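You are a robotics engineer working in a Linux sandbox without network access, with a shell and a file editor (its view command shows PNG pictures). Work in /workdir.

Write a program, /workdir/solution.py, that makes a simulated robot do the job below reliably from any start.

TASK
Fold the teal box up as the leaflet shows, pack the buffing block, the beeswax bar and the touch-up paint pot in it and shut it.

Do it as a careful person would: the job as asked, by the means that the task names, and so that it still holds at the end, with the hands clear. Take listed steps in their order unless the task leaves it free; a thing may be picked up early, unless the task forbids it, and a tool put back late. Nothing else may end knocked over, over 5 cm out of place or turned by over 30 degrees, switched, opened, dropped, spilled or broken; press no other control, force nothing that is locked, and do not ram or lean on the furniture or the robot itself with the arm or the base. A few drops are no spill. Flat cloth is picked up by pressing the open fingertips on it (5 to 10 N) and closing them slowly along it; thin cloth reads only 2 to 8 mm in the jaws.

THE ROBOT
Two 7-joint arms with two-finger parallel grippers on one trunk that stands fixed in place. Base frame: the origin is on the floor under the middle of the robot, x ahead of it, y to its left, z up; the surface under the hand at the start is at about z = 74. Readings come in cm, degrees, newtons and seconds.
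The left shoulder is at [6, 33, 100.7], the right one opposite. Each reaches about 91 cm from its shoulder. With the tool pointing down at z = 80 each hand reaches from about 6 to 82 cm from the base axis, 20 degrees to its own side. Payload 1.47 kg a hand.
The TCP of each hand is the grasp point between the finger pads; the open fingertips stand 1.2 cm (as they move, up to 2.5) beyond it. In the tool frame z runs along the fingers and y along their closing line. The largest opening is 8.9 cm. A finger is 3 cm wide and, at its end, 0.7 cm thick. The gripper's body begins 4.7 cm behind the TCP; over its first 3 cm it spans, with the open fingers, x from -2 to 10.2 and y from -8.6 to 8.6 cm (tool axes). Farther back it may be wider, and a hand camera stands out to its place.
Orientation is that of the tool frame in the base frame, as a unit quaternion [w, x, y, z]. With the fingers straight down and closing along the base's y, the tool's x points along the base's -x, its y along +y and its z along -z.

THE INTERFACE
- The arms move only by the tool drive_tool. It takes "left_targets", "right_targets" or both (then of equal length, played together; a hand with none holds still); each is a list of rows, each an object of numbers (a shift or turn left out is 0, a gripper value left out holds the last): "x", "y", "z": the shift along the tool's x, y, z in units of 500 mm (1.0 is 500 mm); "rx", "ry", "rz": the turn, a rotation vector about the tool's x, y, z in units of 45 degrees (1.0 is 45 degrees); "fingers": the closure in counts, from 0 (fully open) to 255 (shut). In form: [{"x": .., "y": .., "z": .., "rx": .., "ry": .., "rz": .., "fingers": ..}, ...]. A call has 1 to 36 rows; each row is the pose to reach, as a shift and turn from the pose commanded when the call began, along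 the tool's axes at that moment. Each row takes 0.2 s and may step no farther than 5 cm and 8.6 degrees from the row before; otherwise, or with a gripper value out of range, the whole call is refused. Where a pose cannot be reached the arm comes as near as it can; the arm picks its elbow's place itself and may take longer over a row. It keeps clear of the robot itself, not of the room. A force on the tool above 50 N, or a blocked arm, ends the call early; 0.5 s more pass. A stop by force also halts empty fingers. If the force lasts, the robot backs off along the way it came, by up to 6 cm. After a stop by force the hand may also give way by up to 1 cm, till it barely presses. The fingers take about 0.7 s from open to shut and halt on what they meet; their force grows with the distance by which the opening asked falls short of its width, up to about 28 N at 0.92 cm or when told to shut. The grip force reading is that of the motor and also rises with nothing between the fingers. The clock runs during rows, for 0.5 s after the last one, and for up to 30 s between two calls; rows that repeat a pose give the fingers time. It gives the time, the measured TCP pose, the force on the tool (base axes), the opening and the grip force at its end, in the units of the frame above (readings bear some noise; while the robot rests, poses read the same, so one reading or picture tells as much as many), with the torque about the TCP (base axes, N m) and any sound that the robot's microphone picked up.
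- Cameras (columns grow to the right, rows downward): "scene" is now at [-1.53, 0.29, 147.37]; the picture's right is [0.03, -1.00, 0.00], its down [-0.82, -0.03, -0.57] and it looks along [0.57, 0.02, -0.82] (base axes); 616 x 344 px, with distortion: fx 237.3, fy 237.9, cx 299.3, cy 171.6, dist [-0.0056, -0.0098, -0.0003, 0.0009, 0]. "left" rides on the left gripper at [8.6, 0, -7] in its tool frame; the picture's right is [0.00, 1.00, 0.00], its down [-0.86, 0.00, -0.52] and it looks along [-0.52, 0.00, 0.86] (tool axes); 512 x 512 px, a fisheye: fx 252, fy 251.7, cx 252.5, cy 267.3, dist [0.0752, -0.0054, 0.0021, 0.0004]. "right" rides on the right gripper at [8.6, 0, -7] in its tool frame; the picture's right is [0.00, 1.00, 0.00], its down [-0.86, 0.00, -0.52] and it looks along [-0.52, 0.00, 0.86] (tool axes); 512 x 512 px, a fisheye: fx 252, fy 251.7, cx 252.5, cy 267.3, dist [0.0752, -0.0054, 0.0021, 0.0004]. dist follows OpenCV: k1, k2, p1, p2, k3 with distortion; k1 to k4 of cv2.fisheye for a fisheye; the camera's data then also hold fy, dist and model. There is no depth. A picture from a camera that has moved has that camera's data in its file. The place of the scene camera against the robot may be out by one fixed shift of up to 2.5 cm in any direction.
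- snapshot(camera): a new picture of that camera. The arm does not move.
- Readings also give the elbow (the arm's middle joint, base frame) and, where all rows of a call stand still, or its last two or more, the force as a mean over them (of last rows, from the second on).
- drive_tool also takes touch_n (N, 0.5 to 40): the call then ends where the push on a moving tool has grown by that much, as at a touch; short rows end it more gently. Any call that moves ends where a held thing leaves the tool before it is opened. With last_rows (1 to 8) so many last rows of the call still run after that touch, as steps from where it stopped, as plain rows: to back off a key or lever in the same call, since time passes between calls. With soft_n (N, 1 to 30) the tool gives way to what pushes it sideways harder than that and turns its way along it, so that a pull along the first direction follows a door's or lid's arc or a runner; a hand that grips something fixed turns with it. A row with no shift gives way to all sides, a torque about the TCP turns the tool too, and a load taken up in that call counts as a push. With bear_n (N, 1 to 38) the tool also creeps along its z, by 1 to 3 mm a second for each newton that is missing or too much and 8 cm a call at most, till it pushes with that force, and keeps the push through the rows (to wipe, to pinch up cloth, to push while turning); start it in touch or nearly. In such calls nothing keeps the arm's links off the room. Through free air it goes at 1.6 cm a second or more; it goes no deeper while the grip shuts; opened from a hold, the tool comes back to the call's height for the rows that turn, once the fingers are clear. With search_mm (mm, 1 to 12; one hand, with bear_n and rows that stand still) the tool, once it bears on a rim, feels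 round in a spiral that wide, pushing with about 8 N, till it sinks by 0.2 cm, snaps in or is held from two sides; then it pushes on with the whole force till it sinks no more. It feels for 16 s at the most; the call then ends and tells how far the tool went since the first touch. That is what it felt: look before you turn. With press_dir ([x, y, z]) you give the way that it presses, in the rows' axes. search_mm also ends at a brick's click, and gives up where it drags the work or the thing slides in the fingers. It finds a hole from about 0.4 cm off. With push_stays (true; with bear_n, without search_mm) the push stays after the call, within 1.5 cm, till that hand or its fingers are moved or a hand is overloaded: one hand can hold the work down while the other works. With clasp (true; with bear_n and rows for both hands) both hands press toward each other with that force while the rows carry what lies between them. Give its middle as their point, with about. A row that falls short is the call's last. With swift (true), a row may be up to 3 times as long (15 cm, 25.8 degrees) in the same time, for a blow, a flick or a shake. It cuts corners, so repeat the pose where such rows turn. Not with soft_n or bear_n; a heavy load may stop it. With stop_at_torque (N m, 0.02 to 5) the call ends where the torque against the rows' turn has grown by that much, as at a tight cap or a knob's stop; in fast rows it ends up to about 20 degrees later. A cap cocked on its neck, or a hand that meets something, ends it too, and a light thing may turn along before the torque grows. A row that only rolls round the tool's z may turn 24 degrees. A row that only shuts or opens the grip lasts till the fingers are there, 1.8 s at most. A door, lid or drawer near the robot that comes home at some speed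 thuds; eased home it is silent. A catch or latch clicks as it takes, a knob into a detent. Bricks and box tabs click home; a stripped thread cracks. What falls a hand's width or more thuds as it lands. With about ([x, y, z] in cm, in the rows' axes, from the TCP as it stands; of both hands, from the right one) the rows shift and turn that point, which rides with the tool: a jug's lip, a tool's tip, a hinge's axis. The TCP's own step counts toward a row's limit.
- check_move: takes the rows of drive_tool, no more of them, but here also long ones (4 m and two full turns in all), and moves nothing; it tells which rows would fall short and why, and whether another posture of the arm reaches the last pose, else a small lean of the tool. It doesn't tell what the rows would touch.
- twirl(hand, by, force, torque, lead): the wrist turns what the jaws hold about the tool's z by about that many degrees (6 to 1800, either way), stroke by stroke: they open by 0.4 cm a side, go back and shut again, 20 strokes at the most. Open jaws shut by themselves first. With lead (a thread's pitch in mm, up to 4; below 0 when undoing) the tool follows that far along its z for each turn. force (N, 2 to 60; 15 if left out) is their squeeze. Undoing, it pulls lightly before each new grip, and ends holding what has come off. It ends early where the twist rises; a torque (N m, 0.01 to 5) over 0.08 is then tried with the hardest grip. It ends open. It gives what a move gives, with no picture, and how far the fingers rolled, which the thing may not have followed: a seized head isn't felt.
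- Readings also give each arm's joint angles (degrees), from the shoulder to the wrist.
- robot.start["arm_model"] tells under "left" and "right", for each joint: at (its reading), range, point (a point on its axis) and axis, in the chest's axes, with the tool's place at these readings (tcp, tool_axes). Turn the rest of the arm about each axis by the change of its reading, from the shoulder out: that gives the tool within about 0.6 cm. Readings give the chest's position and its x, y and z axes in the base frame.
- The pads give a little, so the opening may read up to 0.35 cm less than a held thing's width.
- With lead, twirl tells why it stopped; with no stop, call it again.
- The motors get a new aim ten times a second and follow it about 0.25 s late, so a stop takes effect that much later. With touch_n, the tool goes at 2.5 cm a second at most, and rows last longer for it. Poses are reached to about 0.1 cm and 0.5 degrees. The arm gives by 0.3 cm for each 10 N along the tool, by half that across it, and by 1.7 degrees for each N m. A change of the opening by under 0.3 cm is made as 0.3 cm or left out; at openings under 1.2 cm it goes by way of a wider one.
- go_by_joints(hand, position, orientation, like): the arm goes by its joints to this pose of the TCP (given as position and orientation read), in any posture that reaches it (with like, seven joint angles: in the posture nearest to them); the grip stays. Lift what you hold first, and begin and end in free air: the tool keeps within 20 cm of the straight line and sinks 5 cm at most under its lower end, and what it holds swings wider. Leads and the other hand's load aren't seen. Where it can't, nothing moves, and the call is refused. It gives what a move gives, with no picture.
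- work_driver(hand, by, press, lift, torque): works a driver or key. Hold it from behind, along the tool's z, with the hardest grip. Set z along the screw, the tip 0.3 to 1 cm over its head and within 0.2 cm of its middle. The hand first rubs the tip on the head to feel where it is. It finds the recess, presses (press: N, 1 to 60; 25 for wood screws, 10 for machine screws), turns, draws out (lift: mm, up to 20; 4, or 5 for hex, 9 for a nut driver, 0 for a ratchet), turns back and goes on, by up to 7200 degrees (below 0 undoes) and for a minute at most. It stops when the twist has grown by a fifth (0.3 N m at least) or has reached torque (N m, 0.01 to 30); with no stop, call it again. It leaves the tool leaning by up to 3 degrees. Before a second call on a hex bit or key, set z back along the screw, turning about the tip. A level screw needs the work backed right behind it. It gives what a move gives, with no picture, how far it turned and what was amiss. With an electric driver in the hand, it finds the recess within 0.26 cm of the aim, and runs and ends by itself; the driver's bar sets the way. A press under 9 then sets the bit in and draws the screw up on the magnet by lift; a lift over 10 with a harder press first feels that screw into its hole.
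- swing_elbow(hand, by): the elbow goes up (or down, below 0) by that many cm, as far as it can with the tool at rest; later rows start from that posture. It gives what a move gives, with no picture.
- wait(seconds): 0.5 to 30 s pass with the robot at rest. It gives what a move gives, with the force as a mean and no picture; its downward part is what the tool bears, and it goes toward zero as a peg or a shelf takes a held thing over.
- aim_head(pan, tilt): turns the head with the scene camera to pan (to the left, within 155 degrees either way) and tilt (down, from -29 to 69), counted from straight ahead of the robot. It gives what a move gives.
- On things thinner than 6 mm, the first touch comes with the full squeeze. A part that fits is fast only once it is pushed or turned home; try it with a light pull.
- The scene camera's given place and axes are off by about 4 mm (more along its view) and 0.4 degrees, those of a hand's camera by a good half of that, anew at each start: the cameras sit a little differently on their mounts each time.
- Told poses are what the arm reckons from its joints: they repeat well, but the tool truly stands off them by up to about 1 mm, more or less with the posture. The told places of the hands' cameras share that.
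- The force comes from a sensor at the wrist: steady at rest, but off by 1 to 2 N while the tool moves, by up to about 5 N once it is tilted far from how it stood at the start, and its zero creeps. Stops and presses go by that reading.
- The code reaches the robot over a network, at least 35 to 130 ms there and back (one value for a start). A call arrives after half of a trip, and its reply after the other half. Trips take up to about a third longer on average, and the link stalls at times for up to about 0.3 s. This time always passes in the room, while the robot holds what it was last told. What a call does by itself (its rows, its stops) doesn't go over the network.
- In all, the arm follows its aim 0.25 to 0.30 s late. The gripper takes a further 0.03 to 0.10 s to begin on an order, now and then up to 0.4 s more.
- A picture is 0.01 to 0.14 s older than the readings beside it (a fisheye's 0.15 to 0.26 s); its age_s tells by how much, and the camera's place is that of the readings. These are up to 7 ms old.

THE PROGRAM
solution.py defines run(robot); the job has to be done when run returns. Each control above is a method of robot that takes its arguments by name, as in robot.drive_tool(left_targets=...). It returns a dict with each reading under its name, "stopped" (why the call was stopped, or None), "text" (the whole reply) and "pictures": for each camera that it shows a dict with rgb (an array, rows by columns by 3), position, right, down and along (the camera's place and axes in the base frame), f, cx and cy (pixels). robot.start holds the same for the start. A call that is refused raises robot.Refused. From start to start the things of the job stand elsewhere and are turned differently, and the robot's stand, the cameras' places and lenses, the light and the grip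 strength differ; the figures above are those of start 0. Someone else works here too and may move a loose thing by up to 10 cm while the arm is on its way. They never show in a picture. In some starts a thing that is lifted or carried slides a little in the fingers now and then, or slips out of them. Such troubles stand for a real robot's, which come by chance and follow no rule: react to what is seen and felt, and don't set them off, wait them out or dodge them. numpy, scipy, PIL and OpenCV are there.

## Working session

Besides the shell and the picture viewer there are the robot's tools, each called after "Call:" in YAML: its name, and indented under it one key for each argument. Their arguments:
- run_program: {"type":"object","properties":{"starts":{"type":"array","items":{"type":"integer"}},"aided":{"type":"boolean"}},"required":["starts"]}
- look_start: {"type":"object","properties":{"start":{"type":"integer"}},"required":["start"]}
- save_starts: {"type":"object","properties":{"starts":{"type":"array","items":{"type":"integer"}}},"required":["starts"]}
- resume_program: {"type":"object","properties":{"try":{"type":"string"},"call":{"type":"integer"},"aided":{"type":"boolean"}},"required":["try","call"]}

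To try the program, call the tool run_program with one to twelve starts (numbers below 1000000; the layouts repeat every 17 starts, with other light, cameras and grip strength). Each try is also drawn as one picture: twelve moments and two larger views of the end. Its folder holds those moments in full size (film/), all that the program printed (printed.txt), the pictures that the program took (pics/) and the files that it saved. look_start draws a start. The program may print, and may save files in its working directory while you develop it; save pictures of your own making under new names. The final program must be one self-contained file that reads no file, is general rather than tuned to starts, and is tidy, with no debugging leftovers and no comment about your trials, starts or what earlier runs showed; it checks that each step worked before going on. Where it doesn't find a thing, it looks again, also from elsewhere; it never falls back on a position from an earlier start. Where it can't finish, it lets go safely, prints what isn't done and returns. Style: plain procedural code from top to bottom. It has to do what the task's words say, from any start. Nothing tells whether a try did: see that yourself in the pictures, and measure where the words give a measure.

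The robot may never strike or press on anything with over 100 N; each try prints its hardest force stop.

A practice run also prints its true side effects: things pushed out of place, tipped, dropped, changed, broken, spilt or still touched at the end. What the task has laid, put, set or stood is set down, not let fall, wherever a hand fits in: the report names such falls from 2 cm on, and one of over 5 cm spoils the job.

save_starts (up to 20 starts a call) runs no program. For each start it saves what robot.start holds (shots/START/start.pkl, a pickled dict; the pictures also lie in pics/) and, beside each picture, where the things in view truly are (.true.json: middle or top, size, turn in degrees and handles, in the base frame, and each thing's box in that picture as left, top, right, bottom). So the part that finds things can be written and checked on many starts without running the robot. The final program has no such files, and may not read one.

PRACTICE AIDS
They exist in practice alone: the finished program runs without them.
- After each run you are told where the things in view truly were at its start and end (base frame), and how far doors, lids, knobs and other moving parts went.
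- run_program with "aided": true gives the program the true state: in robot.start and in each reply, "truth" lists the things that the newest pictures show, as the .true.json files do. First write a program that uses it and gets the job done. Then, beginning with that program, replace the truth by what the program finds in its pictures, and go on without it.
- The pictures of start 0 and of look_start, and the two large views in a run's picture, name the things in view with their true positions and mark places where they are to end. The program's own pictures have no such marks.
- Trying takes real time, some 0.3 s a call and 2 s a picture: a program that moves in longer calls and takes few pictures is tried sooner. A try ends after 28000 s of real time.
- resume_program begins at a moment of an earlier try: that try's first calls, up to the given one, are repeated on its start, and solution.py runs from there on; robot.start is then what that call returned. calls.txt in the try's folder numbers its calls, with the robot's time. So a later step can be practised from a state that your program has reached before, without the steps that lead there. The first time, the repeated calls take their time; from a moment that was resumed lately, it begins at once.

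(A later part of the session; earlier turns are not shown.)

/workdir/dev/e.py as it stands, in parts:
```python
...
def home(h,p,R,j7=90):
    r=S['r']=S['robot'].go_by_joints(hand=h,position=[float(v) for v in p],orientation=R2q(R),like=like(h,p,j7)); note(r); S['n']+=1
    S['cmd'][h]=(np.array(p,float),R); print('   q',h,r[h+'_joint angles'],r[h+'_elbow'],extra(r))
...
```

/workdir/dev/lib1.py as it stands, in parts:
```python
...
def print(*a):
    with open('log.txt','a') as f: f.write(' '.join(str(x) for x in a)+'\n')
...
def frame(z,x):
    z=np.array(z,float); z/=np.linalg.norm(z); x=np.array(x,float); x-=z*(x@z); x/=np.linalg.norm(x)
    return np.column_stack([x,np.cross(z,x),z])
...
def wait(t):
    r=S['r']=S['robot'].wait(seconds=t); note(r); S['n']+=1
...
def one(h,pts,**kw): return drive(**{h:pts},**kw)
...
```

View /workdir/pics/a.png

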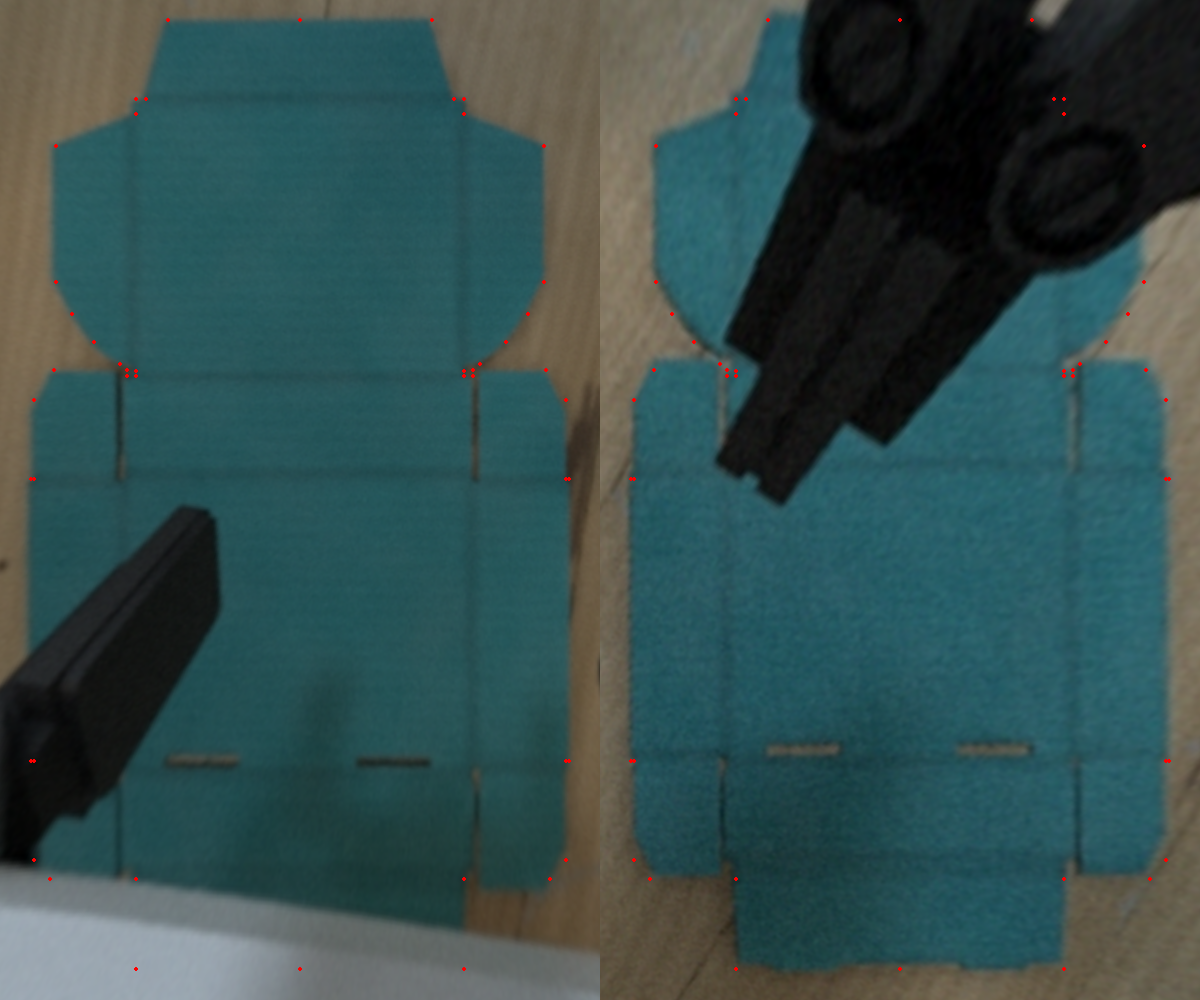

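```bash
mkdir -p /workdir/src && cd /workdir && cat > src/a_head.py <<'E'
"""Fold the teal mailer box, pack the three goods in it and shut it.

Lengths are in cm and angles in degrees. The box frame has its origin on the table
under the middle of the box's base, x along the front wall to the right and y toward the lid.
"""
import re

import cv2
import numpy as np
from scipy.optimize import least_squares
from scipy.spatial.transform import Rotation

HANDS = ('left', 'right')
SIDE = {'left': -1, 'right': 1}
OTHER = {'left': 'right', 'right': 'left'}
CARD = 0.3

# The right half of the flat blank: parent panel, a point of the crease, the way outward, outline.
HALF_BLANK = {
    'base': (None, (0, 0), (0, 1), [(8.65, -7.4), (8.65, 7.4)]),
    'front wall': ('base', (0, -7.4), (0, -1), [(8.65, -12.2), (8.65, -7.4)]),
    'wall top': ('front wall', (0, -12.2), (0, -1), [(8.2, -12.87), (8.2, -12.2)]),
    'inner wall': ('wall top', (0, -12.87), (0, -1), [(8.2, -17.5), (8.2, -12.87)]),
    'back wall': ('base', (0, 7.4), (0, 1), [(8.65, 7.4), (8.65, 12.2)]),
    'lid': ('back wall', (0, 12.2), (0, 1), [(8.2, 12.2), (8.2, 26.05)]),
    'flap': ('lid', (0, 26.05), (0, 1), [(7.7, 26.05), (6.6, 30)]),
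    '* side': ('base', (8.65, 0), (1, 0), [(8.65, -7.07), (13.45, -7.07), (13.45, 7.07), (8.65, 7.07)]),
    '* front ear': ('* side', (0, -7.07), (0, -1),
                    [(8.9, -12.95), (12.4, -12.95), (13.3, -11.5), (13.3, -7.07), (8.9, -7.07)]),
    '* back ear': ('* side', (0, 7.07), (0, 1), [(8.9, 7.07), (13.3, 7.07), (13.3, 11), (12.4, 12.5), (8.9, 12.5)]),
    '* wing': ('lid', (8.2, 0), (1, 0),
               [(8.2, 12.45), (9, 12.8), (10.3, 13.9), (11.4, 15.3), (12.2, 16.9), (12.2, 23.7), (8.2, 25.3)]),
}

# What the program knows: the robot's last reply, the poses commanded, the box and its creases.
now = {}


class Trouble(Exception):
    """A step did not work."""


def cos(degrees):
    return np.cos(np.radians(degrees))


def sin(degrees):
    return np.sin(np.radians(degrees))


def wrap(degrees, period=360):
    return (degrees + period / 2) % period - period / 2


def turn(vector):
    """Rotation matrix of a rotation vector in degrees."""
    return Rotation.from_rotvec(vector, degrees=True).as_matrix()


def to_base(points, place=None):
    """Points of the box frame in the base frame; place is the box's x, y and yaw."""
    x, y, yaw = now['box'] if place is None else place
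    return np.asarray(points, float) @ turn([0, 0, yaw]).T + [x, y, now['table']]


def to_box(points):
    x, y, yaw = now['box']
    return (np.asarray(points, float) - [x, y, now['table']]) @ turn([0, 0, yaw])


E
cat > src/c_see.py <<'E'
# ---------------------------------------------------------------- seeing

def blank_panels():
    """All panels: parent, crease point, crease axis, points round the outline and their outward normals."""
    panels = {}
    for name, (parent, crease, outward, outline) in HALF_BLANK.items():
        for hand in HANDS if '*' in name else ['right']:
            mirror = np.array([SIDE[hand], 1, 0])
            corners = np.array([(x, y, 0) for x, y in outline])
            if '*' not in name:
                corners = np.vstack([corners, corners[::-1] * [-1, 1, 0]])
            points, normals = [], []
            for a, b in zip(corners, np.roll(corners, -1, axis=0)):
                length = np.linalg.norm(b - a)
                for k, share in enumerate(np.linspace(0, 1, int(length / 0.8) + 2, endpoint=False)):
                    points.append(a + share * (b - a))
                    normals.append(np.cross(b - a, [0, 0, 1]) / length * (k > 0))
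            panels[name.replace('*', hand)] = (
                parent and parent.replace('*', hand), np.array([*crease, 0]) * mirror,
                np.cross(np.array([*outward, 0]) * mirror, [0, 0, 1]), points * mirror, normals * mirror)
    return panels


PANELS = blank_panels()


def folded_panels(place, folds):
    """Each panel's rotation and shift from the flat blank into the base frame."""
    frames = {None: (turn([0, 0, place[2]]), to_base([0, 0, CARD / 2], place))}
    for name, (parent, crease, axis, _, _) in PANELS.items():
        rotation, shift = frames[parent]
        if folds[name]:
            bend = turn(axis * folds[name])
            rotation, shift = rotation @ bend, shift + rotation @ (crease - bend @ crease)
        frames[name] = rotation, shift
    return frames


def make_view(hand, picture):
    """A hand camera's picture, balanced on the gripper's white body, with its teal and its wood marked."""
    rgb = cv2.GaussianBlur(picture['rgb'].astype(np.float32), (0, 0), 0.8)
    white = np.median(rgb[-45:-15, 190:320].reshape(-1, 3), axis=0)
    rgb *= white.mean() / white
    cyan = (rgb[..., 1] + rgb[..., 2]) / 2 - rgb[..., 0]
    hue = cyan / (rgb.sum(axis=2) + 30)
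    return dict(picture, hand=hand, rgb=rgb, cyan=cyan, teal=hue > 0.08, wood=hue < -0.04)


def camera(view, mounts=None):
    """The camera's place and its axes (as columns), corrected for how it sits on its mount."""
    mount = (mounts or now['mounts'])[view['hand']]
    axes = np.column_stack([view['right'], view['down'], view['along']])
    return view['position'] + axes @ mount[:3], axes @ turn(mount[3:])


def project(view, points, mounts=None):
    place, axes = camera(view, mounts)
    seen = (points - place) @ axes
    radius = np.hypot(seen[..., 0], seen[..., 1]) + 1e-9
    angle = np.arctan2(radius, seen[..., 2])
    angle *= np.polyval([*view['dist'][3::-1], 1], angle ** 2)
    return seen[..., :2] * (angle / radius)[..., None] * [view['f'], view['fy']] + [view['cx'], view['cy']]


def sample(image, pixels):
    pixels = pixels.astype(np.float32)
    return cv2.remap(image.astype(np.float32), pixels[..., 0], pixels[..., 1], cv2.INTER_LINEAR)


def faces(view, frames):
    """The outline of the face that each panel shows to the camera."""
    outlines = []
    for name, panel in PANELS.items():
        rotation, shift = frames[name]
        facing = np.sign((view['position'] - shift) @ rotation[:, 2])
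        outlines.append((panel[3] + [0, 0, facing * CARD / 2]) @ rotation.T + shift)
    return outlines


def silhouette(view, frames):
    mask = np.zeros(view['teal'].shape, np.uint8)
    outlines = faces(view, frames)
    pixels = np.round(project(view, np.vstack(outlines)) * 8).astype(np.int32)
    for polygon in np.split(pixels, np.cumsum([len(outline) for outline in outlines])[:-1]):
        cv2.fillPoly(mask, [polygon], 1, shift=3)
    return mask > 0


def agreement(views, place, folds):
    """Teal pixels less wood pixels that the box would cover."""
    frames = folded_panels(place, folds)
    masks = [silhouette(view, frames) for view in views]
    return sum(np.count_nonzero(mask & view['teal']) - np.count_nonzero(mask & view['wood'])
               for mask, view in zip(masks, views))


def climb(views, place):
    """Shift and turn the box from a rough place until it covers the most teal."""
    best = agreement(views, place, now['folds'])
    for step in (3, 1.5, 0.7):
        moved = True
        while moved:
            moved = False
            for change in np.vstack([np.diag([1, 1, 4]), np.diag([-1, -1, -4])]) * step:
                score = agreement(views, place + change, now['folds'])
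                if score > best:
                    best, place, moved = score, place + change, True
    return best, place


def table_map(view, image, height=0.0):
    """An image laid onto a level plane, in half-centimetre cells, and the cells' x and y."""
    x, y = np.meshgrid(np.arange(10, 100, 0.5), np.arange(-50, 70, 0.5), indexing='ij')
    return sample(image, project(view, np.dstack([x, y, np.full_like(x, now['table'] + height)]))), x, y


def search_box(views):
    """Find the box anywhere on the table, starting from the largest teal patch."""
    teal = False
    for view in views:
        seen, x, y = table_map(view, view['teal'])
        teal = teal | (seen > 0.5)
    count, labels, stats, _ = cv2.connectedComponentsWithStats(teal.astype(np.uint8))
    if count < 2 or stats[1:, cv2.CC_STAT_AREA].max() < 500:
        raise Trouble('the box is not in view')
    patch = labels == 1 + stats[1:, cv2.CC_STAT_AREA].argmax()
    places = [np.array([x[patch].mean() + 5 * sin(yaw), y[patch].mean() - 5 * cos(yaw), yaw])
              for yaw in range(-180, 180, 20)]
    places.sort(key=lambda place: -agreement(views, place, now['folds']))
    now['box'] = max((climb(views, place) for place in places[:5]), key=lambda found: found[0])[1]


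def match_edges(view, reach):
    """For the model's silhouette points: which lie near a teal-to-wood edge, that edge's pixels and normals,
    and the share of the points in sight that found one."""
    frames = folded_panels(now['box'], now['folds'])
    points = np.vstack(faces(view, frames))
    outward = np.vstack([panel[4] @ frames[name][0].T for name, panel in PANELS.items()])
    along = np.vstack([np.cross([0, 0, 1], panel[4]) @ frames[name][0].T for name, panel in PANELS.items()])
    pixels = project(view, points)
    normals = (project(view, points + 0.1 * along) - pixels)[:, ::-1] * [1, -1]
    normals *= np.sign(np.sum(normals * (project(view, points + 0.1 * outward) - pixels), axis=1))[:, None]
    normals /= np.linalg.norm(normals, axis=1)[:, None] + 1e-9
    offsets = np.arange(-reach - 3, reach + 3.1, 0.5)
    lines = pixels[:, None] + normals[:, None] * offsets[:, None]
    covered, teal, wood, cyan = (sample(image, lines) for image in
                                 (silhouette(view, frames), view['teal'], view['wood'], view['cyan']))
    middle = len(offsets) // 2
    on_rim = (covered[:, middle + 5:middle + 14].max(axis=1) < 0.5) & (covered[:, middle - 5] > 0.5)
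    step = (cyan[:, 3:-9] - cyan[:, 9:-3]) * (teal[:, :-12] > 0.5) * (wood[:, 12:] > 0.5)
    weight = np.maximum(step - 0.7 * step.max(axis=1)[:, None], 0) * (
        np.abs(np.arange(step.shape[1]) - step.argmax(axis=1)[:, None]) < 5)
    found = on_rim & (step.max(axis=1) > 0)
    in_sight = on_rim & ((wood[:, middle - 5] > 0.5) | (teal[:, middle + 5] > 0.5) | found)
    offset = (weight[found] @ offsets[6:-6]) / weight[found].sum(axis=1)
    return found, pixels[found] + normals[found] * offset[:, None], normals[found], in_sight


def fit_box(views, loose=(), mounts=False):
    """Fit the box's place, the loose creases and, if asked, the cameras' mounts to the edges seen.
    Gives the share of the outline in sight that fits."""
    first = np.concatenate([now['box'], [now['folds'][name] for name in loose],
                            *(now['mounts'][hand] for hand in HANDS if mounts)])
    spread = np.array([2, 2, 8] + [8] * len(loose) + [0.05, 0.05, 0.05, 0.06, 0.06, 0.06] * 2 * mounts)

    def unpack(values):
        return (values[:3], dict(now['folds'], **dict(zip(loose, values[3:]))),
                dict(zip(HANDS, values[-12:].reshape(2, 6))) if mounts else now['mounts'])

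    def errors(values):
        place, folds, mounted = unpack(values)
        frames = folded_panels(place, folds)
        return np.concatenate([(values - first) / spread * 0.5] + [
            np.sum((project(view, np.vstack(faces(view, frames))[found], mounted) - pixels) * normals, axis=1)
            for view, (found, pixels, normals, _) in zip(views, matches)])

    values = first
    for reach in (14, 8, 4, 4):
        matches = [match_edges(view, reach) for view in views]
        values = least_squares(errors, values, loss='soft_l1', f_scale=reach / 6, x_scale=spread, max_nfev=8).x
        now['box'], now['folds'], now['mounts'] = unpack(values)
    fitting = np.count_nonzero(np.abs(errors(values)[len(values):]) < 2.5)
    return fitting / max(sum(match[3].sum() for match in matches), 40)


E
cat > dev/t_box.py <<'E'
import sys,pickle,json,time
exec(open('src/a_head.py').read()); exec(open('src/c_see.py').read())
np.set_printoptions(precision=2,suppress=True,linewidth=200)
for s in map(int,sys.argv[1:]):
    d=pickle.load(open(f'shots/{s}/start.pkl','rb')); T={t['name']:t for t in json.load(open(f'shots/{s}/pics/000_left.true.json'))['things']}
    now.update(table=74.,folds={n:0 for n in PANELS},mounts={h:np.zeros(6) for h in HANDS})
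    t0=time.time(); V=[make_view(h,d['pictures'][h]) for h in HANDS]
    search_box(V); b0=now['box'].copy(); t1=time.time(); q=fit_box(V); t2=time.time()
    tr=np.array([*T['teal box']['centre'][:2],T['teal box']['yaw']]); e1=now['box']-tr
    q2=fit_box(V,mounts=True)
    print(s,b0-tr,e1,round(q,2),'|',now['box']-tr,round(q2,2),now['mounts']['left'],round(t1-t0,1),round(t2-t1,1),round(time.time()-t2,1))
E
python3 dev/t_box.py $(seq 0 16)
```

```text
0 [-0.25 -0.26  0.8 ] [-0.32 -0.09  0.09] 1.0 | [-0.14 -0.12  0.04] 1.0 [ 0.03  0.28 -0.1  -0.14 -0.11 -0.02] 0.2 0.0 0.1
1 [-0.76 -0.3  -0.2 ] [-0.5  -0.24 -0.56] 0.93 | [-0.52 -0.53 -0.55] 1.0 [-0.1  -0.07 -0.09 -0.02 -0.29 -0.06] 0.2 0.1 0.1
2 [ 0.16 -0.27 -0.2 ] [ 0.18 -0.11 -0.09] 0.97 | [ 0.35 -0.1  -0.32] 1.0 [-0.11  0.11 -0.38 -0.49 -0.    0.03] 0.2 0.1 0.1
3 [-0.38  0.08 -0.8 ] [-0.34 -0.11 -0.37] 0.98 | [-0.38 -0.01 -0.36] 0.99 [ 0.03 -0.01 -0.18  0.19  0.12 -0.  ] 0.2 0.1 0.1
4 [-0.19 -0.23  0.  ] [ 0.02 -0.13 -0.02] 0.77 | [-0.06 -0.01 -0.06] 1.0 [ 0.21  0.04 -0.33  0.02  0.04  0.07] 0.2 0.1 0.1
5 [-0.09  0.51  0.8 ] [-0.34  0.47  0.03] 0.97 | [-0.46  0.2  -0.07] 1.0 [ 0.01  0.11 -0.48 -0.02 -0.14 -0.01] 0.2 0.1 0.1
6 [-0.37 -0.26  0.2 ] [-0.41 -0.12  0.12] 0.99 | [-0.19 -0.    0.11] 1.0 [ 0.07  0.3  -0.14 -0.08  0.16  0.01] 0.1 0.1 0.1
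7 [ 0.03 -0.03  0.2 ] [-0.08 -0.08 -0.01] 0.87 | [-0.2   0.02 -0.21] 0.99 [0.06 0.02 0.21 0.07 0.13 0.01] 0.2 0.1 0.2
8 [-0.03 -0.31  0.  ] [-0.16 -0.31 -0.37] 0.98 | [-0.02 -0.03 -0.18] 1.0 [-0.07  0.01 -0.39 -0.15  0.41  0.01] 0.2 0.0 0.1
9 [-0.18 -0.04 -0.8 ] [-0.2  -0.07  0.01] 0.96 | [-0.43 -0.36  0.04] 1.0 [-0.09 -0.46  0.05 -0.08 -0.39 -0.03] 0.2 0.1 0.1
10 [-0.06  0.25  0.  ] [0.08 0.23 0.15] 0.97 | [0.05 0.08 0.17] 1.0 [ 0.03  0.32 -0.37  0.06 -0.01 -0.04] 0.2 0.1 0.1
11 [-0.21  0.01  0.  ] [-0.18  0.15 -0.52] 0.97 | [-0.2   0.15 -0.51] 0.99 [-0.05 -0.06 -0.05  0.16 -0.04 -0.01] 0.1 0.1 0.1
12 [ 0.2  -0.45  1.2 ] [ 0.07 -0.33  0.37] 0.99 | [ 0.05 -0.17  0.27] 0.99 [-0.01 -0.01 -0.05 -0.02  0.3   0.11] 0.2 0.1 0.1
13 [-0.23 -0.46 -1.  ] [-0.15 -0.28  0.07] 0.98 | [-0.07 -0.21  0.08] 1.0 [ 0.01  0.02 -0.01  0.01  0.18  0.16] 0.2 0.1 0.1
14 [-0.17 -0.28  0.8 ] [ 0.02 -0.33  0.21] 0.99 | [-0.04 -0.45  0.22] 1.0 [-0.03 -0.06  0.04  0.01 -0.06  0.03] 0.2 0.1 0.1
15 [ 0.17 -0.09 -1.  ] [-0.01 -0.19 -0.23] 0.71 | [-0.12 -0.18 -0.27] 1.0 [ 0.09 -0.1  -0.19  0.13  0.02  0.04] 0.2 0.1 0.2
16 [-0.28 -0.29  1.  ] [-0.14 -0.19 -0.03] 0.98 | [-0.26 -0.1  -0.06] 1.0 [-0.01  0.03  0.16  0.02  0.04 -0.01] 0.2 0.1 0.1
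```

```bash
cd /workdir
for r in 027 030; do echo "== $r"; sed -n '/^def front_roll/,/^def front_pinch/p;/^def run/,$p' runs/${r}_start10/solution.py | grep -v '^def front_pinch'; cat runs/${r}_start10/log.txt; done; echo == 028; cat runs/028_start10/log.txt; grep -n -m3 -i "left the tool" runs/*/log.txt | cut -c1-300 | head -3
```

```text
== 027
def front_roll(X=1.5):
    def T(y,z,t): return tip((X,y,z),(0,cs(t)[1],-cs(t)[0]),(1,0,0))
    one('right',[T(-19.5,10,0),T(-19.5,2,0)])
    pts=[]
    for a in (25,35,45,60,75,90):
        t=np.interp(a,[25,60],[0,15]); c,s=cs(t)
        pts.append(T(-7.4-10.3*cs(a)[0]+2*s-1.25*c+(.4 if a==90 else 0),.15+10.3*cs(a)[1]-2*c-1.25*s,t))
    one('right',pts,step=1); show('up','right')
    for f in (20,45,70,90,105,120):
        c,s=cs(f); d=.15+.7*abs(cs(f+15)[0]); one('right',[T(-7.4+3.5*s-d*c,5.05+3.5*c+d*s,15)],step=.7); show(f'roll {f}','right')
    one('right',[T(-4,3,15)],step=.7); show('down','right')
    snap('right','r1')
    one('right',[T(-5,7,15),T(-9,11,15)],step=1); show('off','right')
def run(robot):
    begin(robot); boxframe()
    sides(); ears(1); ears(-1); front_lift(); front_roll(); front_pinch()
   q left [  9.  -7.   0. 139.   0.  48.  95.] [13.7, -7.0, -4.9, 139.0, -0.8, 47.9, 95.6]
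   q right [ 38.   6.  -0. 124.   0.  50. 132.] [31.6, 5.9, 6.1, 124.2, -0.8, 50.1, 132.2]
  5 lift      LS=74 RS=77 box=0.1,0.1,0.1,-94,t0 l:(-11.47,2.05,4.56) F=(-7,-4,11) r:(11.35,2.09,4.66) F=(6,-2,10)
  6 rest      LS=35 RS=37
 11 side max  RS=140 RF=-8 RB=-8 r:(7.64,-0.04,2.26) F=(9,-3,9) l:(-4.48,-0.03,-1.03) F=(-2,-4,20) o=8.91
 12 held      RS=142 RF=-16 RB=-16 box=-0.1,-0.0,0.1,-94,t0 r:(7.50,0.05,2.18) F=(6,-1,6)
 13 side      RS=85 RF=-5 RB=-5
 15 ear max   RS=82 RF=150 r:(5.43,-4.78,1.67) F=(-1,-0,0)
 16 ear       RS=79 RF=77
 18 ear max   RS=81 RB=151 r:(5.46,4.74,1.62) F=(-1,0,0)
 19 ear       RS=79 RB=78
 20 nudge     RS=92 r:(10.11,-0.03,2.50) F=(1,0,0)
 21 nudged    RS=85
 28 side max  LS=140 LF=-10 LB=-10 l:(-7.77,-0.06,2.26) F=(-10,-4,9) r:(4.44,-0.02,-1.02) F=(5,-2,17) o=8.91
 29 held      LS=143 LF=-21 LB=-20 l:(-7.62,-0.01,2.12) F=(-7,-2,6)
 30 side      LS=86 LF=-8 LB=-8
 32 ear max   LS=83 LF=147 l:(-5.43,-4.85,1.63) F=(1,-1,0)
 33 ear       LS=80 LF=75
 35 ear max   LS=84 LB=149 l:(-5.43,4.79,1.63) F=(1,0,0)
 36 ear       LS=80 LB=76
 37 nudge     LS=92 l:(-10.30,-0.08,2.48) F=(-5,-1,2)
 38 nudged    LS=86
 45 bite      box=0.1,0.2,0.1,-94,t0 r:(4.74,-19.09,-0.05) F=(2,-8,5) l:(0.06,3.31,-0.67) F=(-2,-3,22) o=8.91
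 46 lift 5    FW=3 WT=1 IW=1 r:(4.80,-18.98,0.74) F=(1,-5,-0)
 47 lift 10   FW=6 WT=4 IW=3 r:(4.82,-18.86,1.56) F=(1,-5,-0)
 48 lift 20   FW=11 WT=8 IW=7 r:(4.81,-18.39,3.22) F=(1,-5,0)
 49 lift 30   FW=0 WT=0 IW=0 r:(4.73,-17.37,5.01) F=(-0,-0,-0)
 52 bite      r:(4.74,-18.95,-0.06) F=(1,-7,2) l:(0.09,3.47,-0.69) F=(-1,-0,20) o=8.91
 53 lift 5    FW=4 WT=2 IW=2 r:(4.79,-18.88,0.77) F=(-0,-6,-0)
 54 lift 10   FW=6 WT=4 IW=4 r:(4.79,-18.75,1.58) F=(0,-5,-0)
 55 lift 20   FW=12 WT=8 IW=7 r:(4.81,-18.26,3.26) F=(1,-4,-0)
 56 lift 30   FW=19 WT=11 IW=10 r:(4.82,-17.45,4.90) F=(2,-5,1)
 57 lift 45   LS=84 FW=32 WT=13 IW=11 r:(4.79,-15.91,6.96) F=(1,-4,1)
 58 lift      LS=79 RS=80 LF=82 RF=82 FW=61 WT=10 IW=9 r:(4.74,-12.08,9.26) F=(0,-2,0)
 59 released  LF=75 RF=77 FW=26 WT=-0 IW=0 r:(4.80,-20.46,10.97) F=(0,-0,-0)
 61 up        LS=77 RS=78 LF=89 RF=89 FW=88 WT=6 IW=5 r:(1.55,-7.76,8.18) F=(1,-2,1)
 62 roll 20   LF=92 RF=92 FW=91 WT=8 IW=6 r:(1.46,-6.95,8.60) F=(-0,-2,-0)
 63 roll 45   LF=107 RF=108 FW=94 WT=16 IW=13 r:(1.48,-5.33,8.10) F=(0,-3,3)
 64 roll 70   WT=43 r:(1.43,-4.07,6.80) F=(-0,-2,4)
 65 roll 90   LS=81 RS=81 LF=110 RF=110 FW=93 WT=59 r:(1.45,-3.71,5.93) F=(1,-1,8)
 66 roll 105  LS=82 RS=82 LF=112 RF=112 WT=61 IW=18 r:(1.43,-3.63,5.65) F=(5,-3,17)
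 67 roll 120  LS=88 RS=88 LF=110 RF=110 FW=91 WT=71 IW=24 r:(1.42,-3.70,4.94) F=(6,-2,17)
 68 down      IW=26 r:(1.41,-3.69,4.84) F=(12,-6,31)
 70 off       LS=86 RS=85 LF=84 RF=83 FW=51 WT=40 IW=11 r:(1.50,-9.02,11.00) F=(-0,-0,0)
 71 pre       r:(1.48,-13.03,7.05) F=(-1,-1,1) o=4.35
 72 -13 5.5   FW=53 r:(1.54,-11.20,6.68) F=(-1,-1,1) o=4.35
 73 -10.5 4.2 LS=84 RS=83 LF=86 RF=86 FW=67 WT=57 IW=13 r:(1.51,-8.73,5.44) F=(-1,-1,2) o=4.35
 74 -9 4      LF=88 RF=88 FW=80 WT=60 r:(1.52,-7.12,5.13) F=(0,-1,2) o=4.35
 75 -7.6 4    LF=96 RF=97 FW=90 WT=58 r:(1.48,-5.64,5.04) F=(-0,-2,1) o=4.35
 76 -7.55 3.5 LS=86 RS=86 LF=97 WT=71 IW=20 r:(1.49,-5.47,4.25) F=(0,-2,3) o=4.35
 77 -7.55 2.5 LS=89 RS=89 LF=94 RF=94 WT=90 IW=25 r:(1.48,-5.36,3.05) F=(0,-1,5) o=4.4
 78 -7.55 1.6 LS=90 RS=90 LF=92 RF=92 WT=98 IW=31 r:(1.46,-5.21,2.09) F=(-0,0,6) o=4.43
 80 close 3.4 LF=90 RF=90 IW=39 r:(1.47,-5.63,2.17) F=(-1,2,4) o=3.4
 81 close 2.5 IW=51 r:(1.56,-5.91,2.12) F=(-2,5,1) o=2.43
 82 close 1.6 FW=89 WT=97 IW=62 r:(1.54,-6.26,2.08) F=(-1,7,1) o=2.0
 83 pinch     RF=90 r:(1.55,-6.32,2.12) F=(-1,8,2) o=1.97
 85 open      WT=94 IW=58 r:(1.57,-6.90,1.95) F=(0,3,1) o=4.08
 86 clear     LS=86 RS=85 LF=84 RF=83 FW=51 WT=56 IW=34 r:(1.51,-9.08,10.23) F=(-0,-0,0) o=4.05
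== 030
def front_roll(X=1.5):
    def T(y,z,t): return tip((X,y,z),(0,cs(t)[1],-cs(t)[0]),(1,0,0))
    one('right',[T(-19.5,10,0),T(-19.5,2,0)])
    pts=[]
    for a in (25,35,45,60,75,90):
        t=np.interp(a,[25,60],[0,15]); c,s=cs(t)
        pts.append(T(-7.4-10.3*cs(a)[0]+2*s-1.25*c+(.4 if a==90 else 0),.15+10.3*cs(a)[1]-2*c-1.25*s,t))
    one('right',pts,step=1); show('up','right')
    for f in (20,45,70,90,105,120):
        c,s=cs(f); d=.15+.7*abs(cs(f+15)[0]); one('right',[T(-7.4+3.5*s-d*c,5.05+3.5*c+d*s,15)],step=.7); show(f'roll {f}','right')
    one('right',[T(-4,3,15)],step=.7); show('down','right')
    snap('right','r1')
    one('right',[T(-5,7,15),T(-9,11,15)],step=1); show('off','right')
def run(robot):
    begin(robot); boxframe(); show('start')
    lift('left',10); one('left',[tip((-16,5,12),DOWN,(-1,0,0))]); show('lifted')
    def T(x,y,z): return tip((x,y,z),DOWN,(1,0,0))
    one('right',[T(1.5,-9,10),T(1.5,-6.95,7),T(1.5,-6.95,5.6)]); show('above','right')
    for z in (5.2,5.0,4.8,4.5,4.2):
        one('right',[T(1.5,-6.95,z)]*2,step=.3); show(f'press {z}','right'); print(S['r'].get('sound'))
    one('right',[T(1.5,-6.95,7),T(1.5,-9,10)]); show('off','right')
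    one('right',[tip((16,5,12),DOWN,(1,0,0))]); show('off')
    snap('scene','s1'); show('off')
    print(S['r'].keys())
  0 start     LS=90 RS=89 RF=90 LB=76 RB=78 FW=90 WT=76 IW=103 box=0.0,0.0,0.1,-94,t0
  2 lifted   
  3 above     r:(1.46,-6.99,5.61) F=(-0,-1,0)
  4 press 5.2 r:(1.50,-7.00,5.19) F=(-0,-0,0)
None
  5 press 5.0 WT=79 IW=100 r:(1.44,-6.97,5.12) F=(-0,-1,2)
None
   ! 6 heard: click, click
  6 press 4.8 WT=81 IW=98 r:(1.44,-6.94,5.08) F=(1,-2,6)
None
  7 press 4.5 FW=90 r:(1.43,-6.85,5.06) F=(3,-2,11)
None
  8 press 4.2 WT=85 IW=94 r:(1.42,-6.83,5.01) F=(5,-3,16)
None
  9 off       FW=89 r:(1.41,-9.03,10.02) F=(-0,-1,-0)
 10 off      
 11 off      
dict_keys(['stopped', 'text', 'time', 'left_position', 'left_orientation', 'left_wrist_force', 'left_moment', 'left_opening', 'left_gripper_force', 'left_joint angles', 'left_elbow', 'right_position', 'right_orientation', 'right_wrist_force', 'right_moment', 'right_opening', 'right_gripper_force', 'right_joint angles', 'right_elbow', "right joints allow a turn about the tool's z of", 'chest position', 'chest axes', 'head pan, tilt', 'truth', 'pictures'])
== 028
  2 down      LS=90 RS=90 LF=93 RF=93 LB=76 RB=78 FW=91 WT=98 IW=29 box=0.0,0.0,0.1,-94,t0 r:(1.41,-5.38,2.14) F=(1,-1,7) o=4.51
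  3 close 3.7 LF=92 RF=92 IW=40 r:(1.30,-5.72,1.53) F=(-0,-2,6) o=3.65
  4 close 2.9 LF=90 RF=90 IW=55 r:(1.33,-6.19,1.23) F=(-1,-2,6) o=2.73
  5 close 2.2 IW=60 r:(1.33,-6.32,1.16) F=(-2,1,3) o=2.43
  6 close 1.6 RF=90 FW=89 WT=89 IW=74 r:(1.41,-6.58,1.21) F=(-3,3,0) o=2.13
  7 pinch     WT=81 IW=86 r:(1.45,-6.70,1.35) F=(-3,5,0) o=1.84
  8 1.7 2     FW=90 WT=70 IW=108 BW=1 box=0.1,-0.1,0.3,-94,t1 r:(1.46,-7.02,1.60) F=(-2,0,0) o=1.08
  9 1.7 10    WT=65 BW=0 box=0.2,-0.2,0.2,-94,t0 r:(1.57,-7.01,1.49) F=(-3,4,-5) o=1.4
 10 1.3 10    r:(1.53,-7.02,1.41) F=(-1,2,0) o=1.4
 11 0.9 0     WT=71 r:(1.46,-7.21,1.31) F=(5,-5,5) o=0.92
 12 1.3 0     r:(1.45,-7.20,1.31) F=(1,-4,2) o=0.92
 13 1.3 10    WT=66 r:(1.50,-6.98,1.43) F=(-2,2,0) o=1.4
 14 1.3 0     WT=71 IW=109 r:(1.48,-7.21,1.37) F=(1,-4,1) o=0.92
 16 open      RS=89 WT=75 IW=104 r:(1.48,-7.11,1.96) F=(-0,-0,0) o=4.05
 17 clear     r:(1.58,-9.03,10.23) F=(-0,-0,0) o=4.05
runs/019_start10/log.txt:10:   ! 20 stopped in row 2 (left hand): the held thing left the tool; the commanded pose is now the measured one
runs/019_start10/log.txt:15:   ! 32 stopped in row 3 (right hand): the held thing left the tool; the commanded pose is now the measured one
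```

```bash
cd /workdir && cat > src/b_move.py <<'E'
# ---------------------------------------------------------------- moving
# A pose is [x, y, z, heading, lean x, lean y, gap] in the base frame: the place of the TCP, the way the
# camera sticks out, how far the hand leans over from upright, and the opening of the fingers.

def attitude(pose):
    return turn([-pose[5], pose[4], 0]) @ turn([0, 0, pose[3]]) @ np.diag([1, -1, -1])


def measured(hand):
    reply = now['reply']
    rotation = Rotation.from_quat(np.roll(reply[hand + '_orientation'], -1)).as_matrix()
    up = -rotation[:, 2]
    level = np.hypot(up[0], up[1]) + 1e-9
    lean = up[:2] / level * np.degrees(np.arctan2(level, up[2]))
    ahead = turn([lean[1], -lean[0], 0]) @ rotation[:, 0]
    heading = np.degrees(np.arctan2(ahead[1], ahead[0]))
    return np.array([*reply[hand + '_position'], heading, *lean, now['gap'][hand]])


def finger_reach(gap):
    """How far the fingertips stand beyond the TCP."""
    return np.sqrt(30.25 - (gap / 2 - 0.8) ** 2) - 2.941


def tip(x, y, z, heading, lean=(0, 0), gap=0.0, spot=(0, 0), place=None):
    """The pose that puts the fingertips, or a spot beside their middle, on a point of the box frame."""
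    yaw = (now['box'] if place is None else place)[2]
    pose = np.array([0, 0, 0, wrap(heading + yaw), *(turn([0, 0, yaw])[:2, :2] @ lean), gap])
    pose[:3] = to_base([x, y, z], place) - attitude(pose) @ [*spot, finger_reach(gap)]
    return pose


def felt_tip(hand):
    """Where the fingertips are, in the box frame."""
    pose = measured(hand)
    return to_box(pose[:3] + attitude(pose)[:, 2] * finger_reach(opening(hand)))


def felt_force(hand):
    return np.array(now['reply'][hand + '_wrist_force']) @ turn([0, 0, now['box'][2]])


def opening(hand):
    return now['reply'][hand + '_opening']


def shifted(hand, x=0.0, y=0.0, z=0.0, gap=None):
    """The commanded pose, shifted along the box's axes."""
    pose = now['pose'][hand].copy()
    pose[:3] += turn([0, 0, now['box'][2]]) @ [x, y, z]
    pose[6] = pose[6] if gap is None else gap
    return pose


def row(start, pose):
    axes = attitude(start)
    shift = (pose[:3] - start[:3]) @ axes / 50
    twist = Rotation.from_matrix(axes.T @ attitude(pose)).as_rotvec(degrees=True) / 45
    values = [*shift, *twist, np.clip(255 * (1 - pose[6] / 8.87), 0, 255)]
    return dict(zip(('x', 'y', 'z', 'rx', 'ry', 'rz', 'fingers'), map(float, values)))


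def move(paths, step=4.0, **options):
    """Take one hand or both through their lists of poses, by at most step cm a row.
    Tells whether they got to the end: a touch that was asked for, or a thing leaving the fingers, ends it."""
    rows = {hand: [] for hand in paths}
    for poses in zip(*paths.values()):
        starts = [(rows[hand] or [now['pose'][hand]])[-1] for hand in paths]
        count = max(max(np.linalg.norm(way[:3]) / step, (abs(way[3]) + np.linalg.norm(way[4:6])) / 8, 1)
                    for way in np.subtract(poses, starts))
        for hand, start, pose in zip(paths, starts, poses):
            rows[hand] += list(np.linspace([*start[:6], pose[6]], pose, int(np.ceil(count)) + 1)[1:])
    while any(rows.values()):
        targets = {hand + '_targets': [row(now['pose'][hand], pose) for pose in rows[hand][:36]] for hand in paths}
        reply = now['reply'] = now['robot'].drive_tool(**targets, **options)
        for hand in paths:
            now['pose'][hand] = rows[hand][:36][-1]
            now['gap'][hand] = now['pose'][hand][6]
            del rows[hand][:36]
        if 'out of reach' in reply['text']:
            now['pose'].update({hand: measured(hand) for hand in paths})
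            raise Trouble('a pose is out of reach')
        if reply['stopped']:
            now['pose'] = {hand: measured(hand) for hand in HANDS}
            if 'left the tool' in reply['text'] or 'touch_n' in options:
                return False
            raise Trouble('a hand met something')
    return True


def pause(seconds):
    now['reply'] = now['robot'].wait(seconds=seconds)


def take_posture(hand, pose):
    """Go to a pose by the joints, with the elbow up and the wrist far from its limits."""
    swing = SIDE[hand] * np.degrees(np.arctan2(pose[1] + 33 * SIDE[hand], pose[0] - 6))
    now['reply'] = now['robot'].go_by_joints(
        hand=hand, position=pose[:3].tolist(),
        orientation=np.roll(Rotation.from_matrix(attitude(pose)).as_quat(), 1).tolist(),
        like=[float(swing), 5, 0, 110, 0, 65, float(swing - SIDE[hand] * pose[3])])
    now['pose'][hand] = measured(hand)


def raise_hands(height):
    """Let go of what the fingers hold, and lift the fingertips straight up to at least that height."""
    holding = [hand for hand in HANDS if opening(hand) > now['gap'][hand] + 0.15]
    if holding:
        move({hand: [shifted(hand, gap=min(opening(hand) + 2.5, 8.87))] for hand in holding})
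    for _ in range(3):
        low = [hand for hand in HANDS if felt_tip(hand)[2] < height - 1]
        if low:
            move({hand: [shifted(hand, z=height - felt_tip(hand)[2])] for hand in low}, step=3)


E
cat > src/c_look.py <<'E'
def take_view(hand):
    return make_view(hand, now['robot'].snapshot(camera=hand)['pictures'][hand])


def views_from(poses):
    move({hand: [pose] for hand, pose in poses.items()})
    pause(0.5)
    return [take_view(hand) for hand in poses]


def beside_box(y, height):
    """Poses from which both cameras see the whole box."""
    return {hand: tip(15 * SIDE[hand], y, height, 90 - 90 * SIDE[hand], (12 * SIDE[hand], 0)) for hand in HANDS}


def over_table(x=43):
    """Poses from which both cameras see the whole table."""
    z = now['table'] + 34
    return {'left': np.array([x, 26, z, 90, 0, 14, 0]), 'right': np.array([x, -16, z, -90, 0, -10, 0])}


def scan_creases(views, names):
    """Set each of these creases to the angle at which the box covers the most teal and the least wood."""
    for name in names:
        angles = np.arange(0, 121, 6)
        scores = [agreement(views, now['box'], dict(now['folds'], **{name: angle})) for angle in angles]
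        now['folds'][name] = angles[np.argmax(scores - 2 * np.abs(angles - now['folds'][name]))]


def find_flat_blank():
    """Look at the table from above, from several places if need be, until the flat blank is found."""
    raise_hands(12)
    for x in (43, 33, 53):
        views = views_from(over_table(x))
        try:
            search_box(views)
        except Trouble:
            continue
        if fit_box(views) > 0.6:
            return views
    raise Trouble('the flat box is not to be seen')


def look(unknown=(), loose=(), y=4, height=15):
    """Measure the box's place and the angles of some creases: unknown ones, and loose ones known roughly."""
    raise_hands(height - 3)
    expected = dict(now['folds'])
    for attempt, (shift, rise) in enumerate(((0, 0), (-6, 8), (5, 14))):
        views = views_from(beside_box(y + shift, height + rise))
        now['folds'] = dict(expected)
        if attempt:
            search_box(views)
        for _ in range(2):
            now['box'] = climb(views, now['box'])[1]
            scan_creases(views, unknown)
            share = fit_box(views, [*unknown, *loose])
        if share > 0.7:
            return views
    raise Trouble('the box does not look as it should')


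def calibrate():
    """Find how the hand cameras sit on their mounts, from views of the flat blank with the wrists turned."""
    views = look()
    views += views_from({hand: tip(12 * SIDE[hand], 5, 17, 90, (10 * SIDE[hand], 0)) for hand in HANDS})
    views += views_from({hand: tip(16 * SIDE[hand], 4, 15, 90 + 90 * SIDE[hand], (25 * SIDE[hand], 0))
                         for hand in HANDS})
    before = now['mounts']
    if fit_box(views, mounts=True) < 0.85:
        now['mounts'] = before


E
cat > src/d_place.py <<'E'
# ---------------------------------------------------------------- laying the blank straight

WORK_YAW = -82
MIDDLE = np.array([0, 6.25, 0])


def measure_room(views):
    """Find the table's front edge, the foot of the leaflet, and how far the goods and their board reach left."""
    table, paper = False, False
    for view in views:
        bright = view['rgb'].mean(axis=2)
        white = ~view['wood'] & ~view['teal'] & (bright > 0.85 * np.median(bright[view['wood']]))
        white[420:] = False
        seen, x, y = table_map(view, view['wood'] | view['teal'])
        table, paper = table | (seen > 0.5), paper | (table_map(view, white)[0] > 0.5)
    now['edge'] = x[np.argmax(table[:, (y[0] > -25) & (y[0] < 55)].mean(axis=1) > 0.7), 0]
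    paper = (paper & (x > now['edge'] + 40) & (y > -30)).astype(np.uint8)
    paper = cv2.morphologyEx(paper, cv2.MORPH_CLOSE, np.ones((5, 5), np.uint8))
    count, labels, stats, _ = cv2.connectedComponentsWithStats(paper)
    sheets = [k for k in range(1, count) if stats[k, cv2.CC_STAT_AREA] > 300]
    now['far'] = x[np.isin(labels, sheets)].min() if sheets else now['edge'] + 52
    now['right'] = max(now['goods'][name][1] for name in GOODS) + 8


def free_place(yaw):
    """Where the blank, turned so, lies clear of the leaflet and leaves a finger's room beside the board."""
    outline = (np.vstack([panel[3] for panel in PANELS.values()]) - MIDDLE) @ turn([0, 0, yaw]).T
    middle = [min(max(now['edge'] + 21, 49), now['far'] - 2.5 - outline[:, 0].max()),
              max(17, now['right'] + 4.5 - outline[:, 1].min()), 0]
    return np.array([*(middle - turn([0, 0, yaw]) @ MIDDLE)[:2], yaw])


def feel_table():
    """Touch the blank's base to make sure of the table's height."""
    move({'left': [tip(0, 0, 12, 90 - now['box'][2]), tip(0, 0, 2, 90 - now['box'][2])]})
    if move({'left': [shifted('left', z=-4)]}, step=0.3, touch_n=3):
        raise Trouble('the table is not where it should be')
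    error = felt_tip('left')[2] - CARD
    if abs(error) > 0.25:
        now['table'] += error


def drag_blank(way):
    """Slide the blank with a light press of both hands. The fingers slip a little, so they go farther."""
    def both(along, z):
        place = [*(now['box'][:2] + along * way), -90]
        return {hand: tip(7.5 * SIDE[hand], 0, z, 90 - 90 * SIDE[hand], place=place) for hand in HANDS}
    move({hand: [both(0, 12)[hand], both(0, 1)[hand]] for hand in HANDS})
    move({hand: [both(0, -0.08)[hand]] for hand in HANDS}, step=0.5)
    move({hand: [both(1.2, -0.08)[hand]] for hand in HANDS}, step=1.2)


def turn_blank():
    """Hold the blank lightly between two fingers on opposite edges and carry it toward its working place."""
    start, wanted = now['box'], wrap(WORK_YAW - now['box'][2])
    choices = [(abs(np.clip(slant + wanted, -50, 50) - slant), way, slant)
               for way in (0, 90, 180, 270) for slant in [wrap(start[2] + way + 90)] if abs(slant) <= 52]
    _, way, slant = max(choices)
    total = np.clip(slant + wanted, -50, 50) - slant
    half, middle = (23.75, MIDDLE) if way % 180 else (13.45, [0, 2, 0])
    away = start - free_place(start[2])

    def finger(hand, share, clearance, z):
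        place = free_place(start[2] + share * total) + away * max(1 - 2 * share, 0)
        x, y, _ = middle + SIDE[hand] * (half + 1.45 + clearance) * np.array([cos(way), sin(way), 0])
        return tip(x, y, z, way + 90 + 90 * SIDE[hand], place=place)
    move({hand: [finger(hand, 0, 1, z) for z in (12, 1)] for hand in HANDS})
    move({hand: [finger(hand, 0, 1, 0.02), finger(hand, 0, -0.22, 0.02)] for hand in HANDS}, step=0.4)
    move({hand: [finger(hand, share, -0.22, 0.02) for share in np.linspace(0.1, 1, 19)] for hand in HANDS}, step=1.5)
    move({hand: [finger(hand, 1, 1, z) for z in (0.02, 12)] for hand in HANDS}, step=2)


def lay_blank_straight():
    """Bring the blank, with its lid away from the robot, to where both hands can work on it."""
    for _ in range(10):
        way = (free_place(now['box'][2]) - now['box'])[:2]
        if abs(wrap(WORK_YAW - now['box'][2])) < 5 and np.abs(way).max() < 1.5:
            return
        try:
            if way[0] < -1.5 or way[1] > 1.5:
                drag_blank(np.array([min(way[0], 0), max(way[1], -0.5 * way[0], 0)]))
            else:
                turn_blank()
        except Trouble as trouble:
            print('moving the blank:', trouble)
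        find_flat_blank()
    raise Trouble('the blank could not be laid straight')


E
cat > src/c_goods.py <<'E'
def good_score(view, name, centre, size, cell, angles, height):
    """The best place for a good's top within size cm of centre: score, x, y and the way of its long side.
    The score is how much brighter than its surroundings the top is, all round."""
    length, width, _, _ = GOODS[name]
    span = np.arange(-size - 5, size + 5, cell)
    x, y = np.meshgrid(centre[0] + span, centre[1] + span, indexing='ij')
    pixels = project(view, np.dstack([x, y, np.full_like(x, now['table'] + height)]))
    rgb = sample(view['rgb'], pixels)
    light = np.log(rgb[..., 0] + rgb[..., 1] + 20)
    yellow = (rgb[..., 0] - rgb[..., 2]) / (rgb.sum(axis=2) + 20)
    allowed = (np.hypot(x - centre[0], y - centre[1]) < size) & (pixels[..., 1] < 400)
    reach = np.arange(-int(5 / cell), int(5 / cell) + 1) * cell
    kx, ky = np.meshgrid(reach, reach, indexing='ij')
    best = (-1, 0, 0, 0)
    for angle in angles if length > width else [0]:
        u, v = kx * cos(angle) + ky * sin(angle), ky * cos(angle) - kx * sin(angle)
        if length > width:
            sides = [(s * u - length / 2, abs(v) < width / 2 - 0.2) for s in (-1, 1)]
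            sides += [(s * v - width / 2, abs(u) < length / 2 - 0.2) for s in (-1, 1)]
        else:
            sides = [(np.hypot(u, v) - width / 2, part) for part in (u > abs(v), -u > abs(v), v > abs(u), -v > abs(u))]
        contrasts = []
        for outside, part in sides:
            inner, outer = (np.maximum(0.25 - abs(outside + shift), 0) * part for shift in (0.25, -0.25))
            contrasts.append(cv2.filter2D(light, -1, inner / inner.sum() - outer / outer.sum()))
        core = (abs(u) < length / 2 - 0.7) & (abs(v) < width / 2 - 0.7)
        is_white = cv2.filter2D(yellow, -1, core / core.sum()) < 0.065
        score = (0.7 * np.min(contrasts, axis=0) + 0.3 * np.mean(contrasts, axis=0))
        score *= allowed & (is_white != (name == 'buffing block'))
        k = score.argmax()
        best = max(best, (score.flat[k], x.flat[k], y.flat[k], angle))
    return best


E
python3 - <<'E'
s=open('/workdir/src/a_head.py').read()
s=s.replace("# What the program knows","""# Length, width and height of each good, and its place in the box.
GOODS = {
    'buffing block': (6.8, 4.2, 2.0, (-3.2, 2.4)),
    'touch-up paint pot': (4.2, 4.2, 2.5, (4.0, 2.4)),
    'beeswax bar': (7.0, 3.2, 2.0, (1.2, -2.7)),
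}

# What the program knows""")
open('/workdir/src/a_head.py','w').write(s)
E
cat > dev/t_goods.py <<'E'
import sys,pickle,json,time
for f in ('a_head','c_see','c_goods','d_place'): exec(open(f'src/{f}.py').read())
np.set_printoptions(precision=1,suppress=True,linewidth=200)
def test(p,T,tag):
    now.update(table=74.,folds={n:0 for n in PANELS},mounts={h:np.zeros(6) for h in HANDS})
    v=make_view('right',p); s=tag; t0=time.time()
    for n in GOODS:
        b=good_score(v,n,(50,-17),30,.25,range(0,180,8),.9+GOODS[n][2])
        if n in T: t=T[n]; s+=f' | {b[0]:.2f} {b[1]-t["centre"][0]:5.1f} {b[2]-t["centre"][1]:5.1f} {wrap(b[3]-t["yaw"],180):4.0f}'
        else: s+=f' | {b[0]:.2f} hidden'
    print(s,round(time.time()-t0,1))
for s in sys.argv[1:]:
    if s.isdigit():
        d=pickle.load(open(f'shots/{s}/start.pkl','rb')); T={t['name']:t for t in json.load(open(f'shots/{s}/pics/000_right.true.json'))['things']}
        test(d['pictures']['right'],T,s)
    else:
        p,t=pickle.load(open(s,'rb')); test(p,{x['name']:x for x in t},s)
E
python3 dev/t_goods.py $(seq 0 16) runs/053_start7/g0.pkl runs/053_start7/g1.pkl runs/052_start7/r0.pkl
```

```text
0 | 0.43  -0.4   0.0    3 | 0.51  -0.1   0.1  -34 | 0.54  -0.4   0.1    0 1.2
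1 | 0.39  -0.7  -0.4   -4 | 0.59  -0.5  -0.4   35 | 0.57  -0.6  -0.4    1 1.2
2 | 0.36   0.1  -0.3    3 | 0.27   0.3  -0.2  -90 | 0.41   0.4  -0.2    0 1.2
3 | 0.24  -0.5   0.2   -3 | 0.48  -0.4   0.0  -88 | 0.45  -0.4   0.0    2 1.2
4 | 0.27   0.2   0.3    4 | 0.35   0.4   0.6  -33 | 0.39   0.4   0.2    1 1.2
5 | 0.41  -0.2   0.3   -2 | 0.32  -0.0   0.4   21 | 0.39  -0.2   0.4   -5 1.1
6 | 0.53  -0.1   0.1    2 | 0.49   0.1   0.2  -75 | 0.60  -0.1   0.2   -1 1.2
7 | 0.18  14.1  -1.8   64 | 0.21  33.4  14.9  -45 | 0.28  10.2  -3.1   85 1.3
8 | 0.57  -0.2  -0.1    0 | 0.52  -0.3  -0.1   71 | 0.58  -0.2   0.1   -3 1.2
9 | 0.56  -0.5  -0.4   -1 | 0.49  -0.4  -0.3   30 | 0.56  -0.5  -0.4    4 1.2
10 | 0.33   0.1   0.2   -1 | 0.51   0.0   0.2   78 | 0.43   0.2   0.2    4 1.2
11 | 0.37  -0.7  -0.1    4 | 0.40  -0.5   0.2   -9 | 0.49  -0.5   0.1    1 1.2
12 | 0.43  -0.2   0.2   -4 | 0.64  -0.1   0.2   35 | 0.63   0.0  -0.1    1 1.2
13 | 0.41  -0.5  -0.1    2 | 0.51  -0.4  -0.1   33 | 0.53  -0.3  -0.1   -1 0.9
14 | 0.44   0.0  -0.1    3 | 0.45  -0.1  -0.2   10 | 0.53  -0.0  -0.1    0 0.9
15 | 0.59  -0.5   0.1    4 | 0.47  -0.3   0.2   51 | 0.61  -0.5   0.3    1 0.9
16 | 0.26   0.0  -0.1   -2 | 0.30   0.2  -0.3  -23 | 0.34   0.1  -0.2    3 0.9
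runs/053_start7/g0.pkl | 0.49  -0.2   0.2    0 | 0.62  -0.1   0.4  -45 | 0.59  -0.3   0.1   -3 0.9
runs/053_start7/g1.pkl | 0.47  -0.2   0.2    0 | 0.64  -0.1   0.4  -45 | 0.62  -0.0   0.1   -3 0.9
runs/052_start7/r0.pkl | 0.44  -0.2   0.2    0 | 0.55  -0.1   0.4  -45 | 0.53  -0.3   0.1   -3 0.9
```

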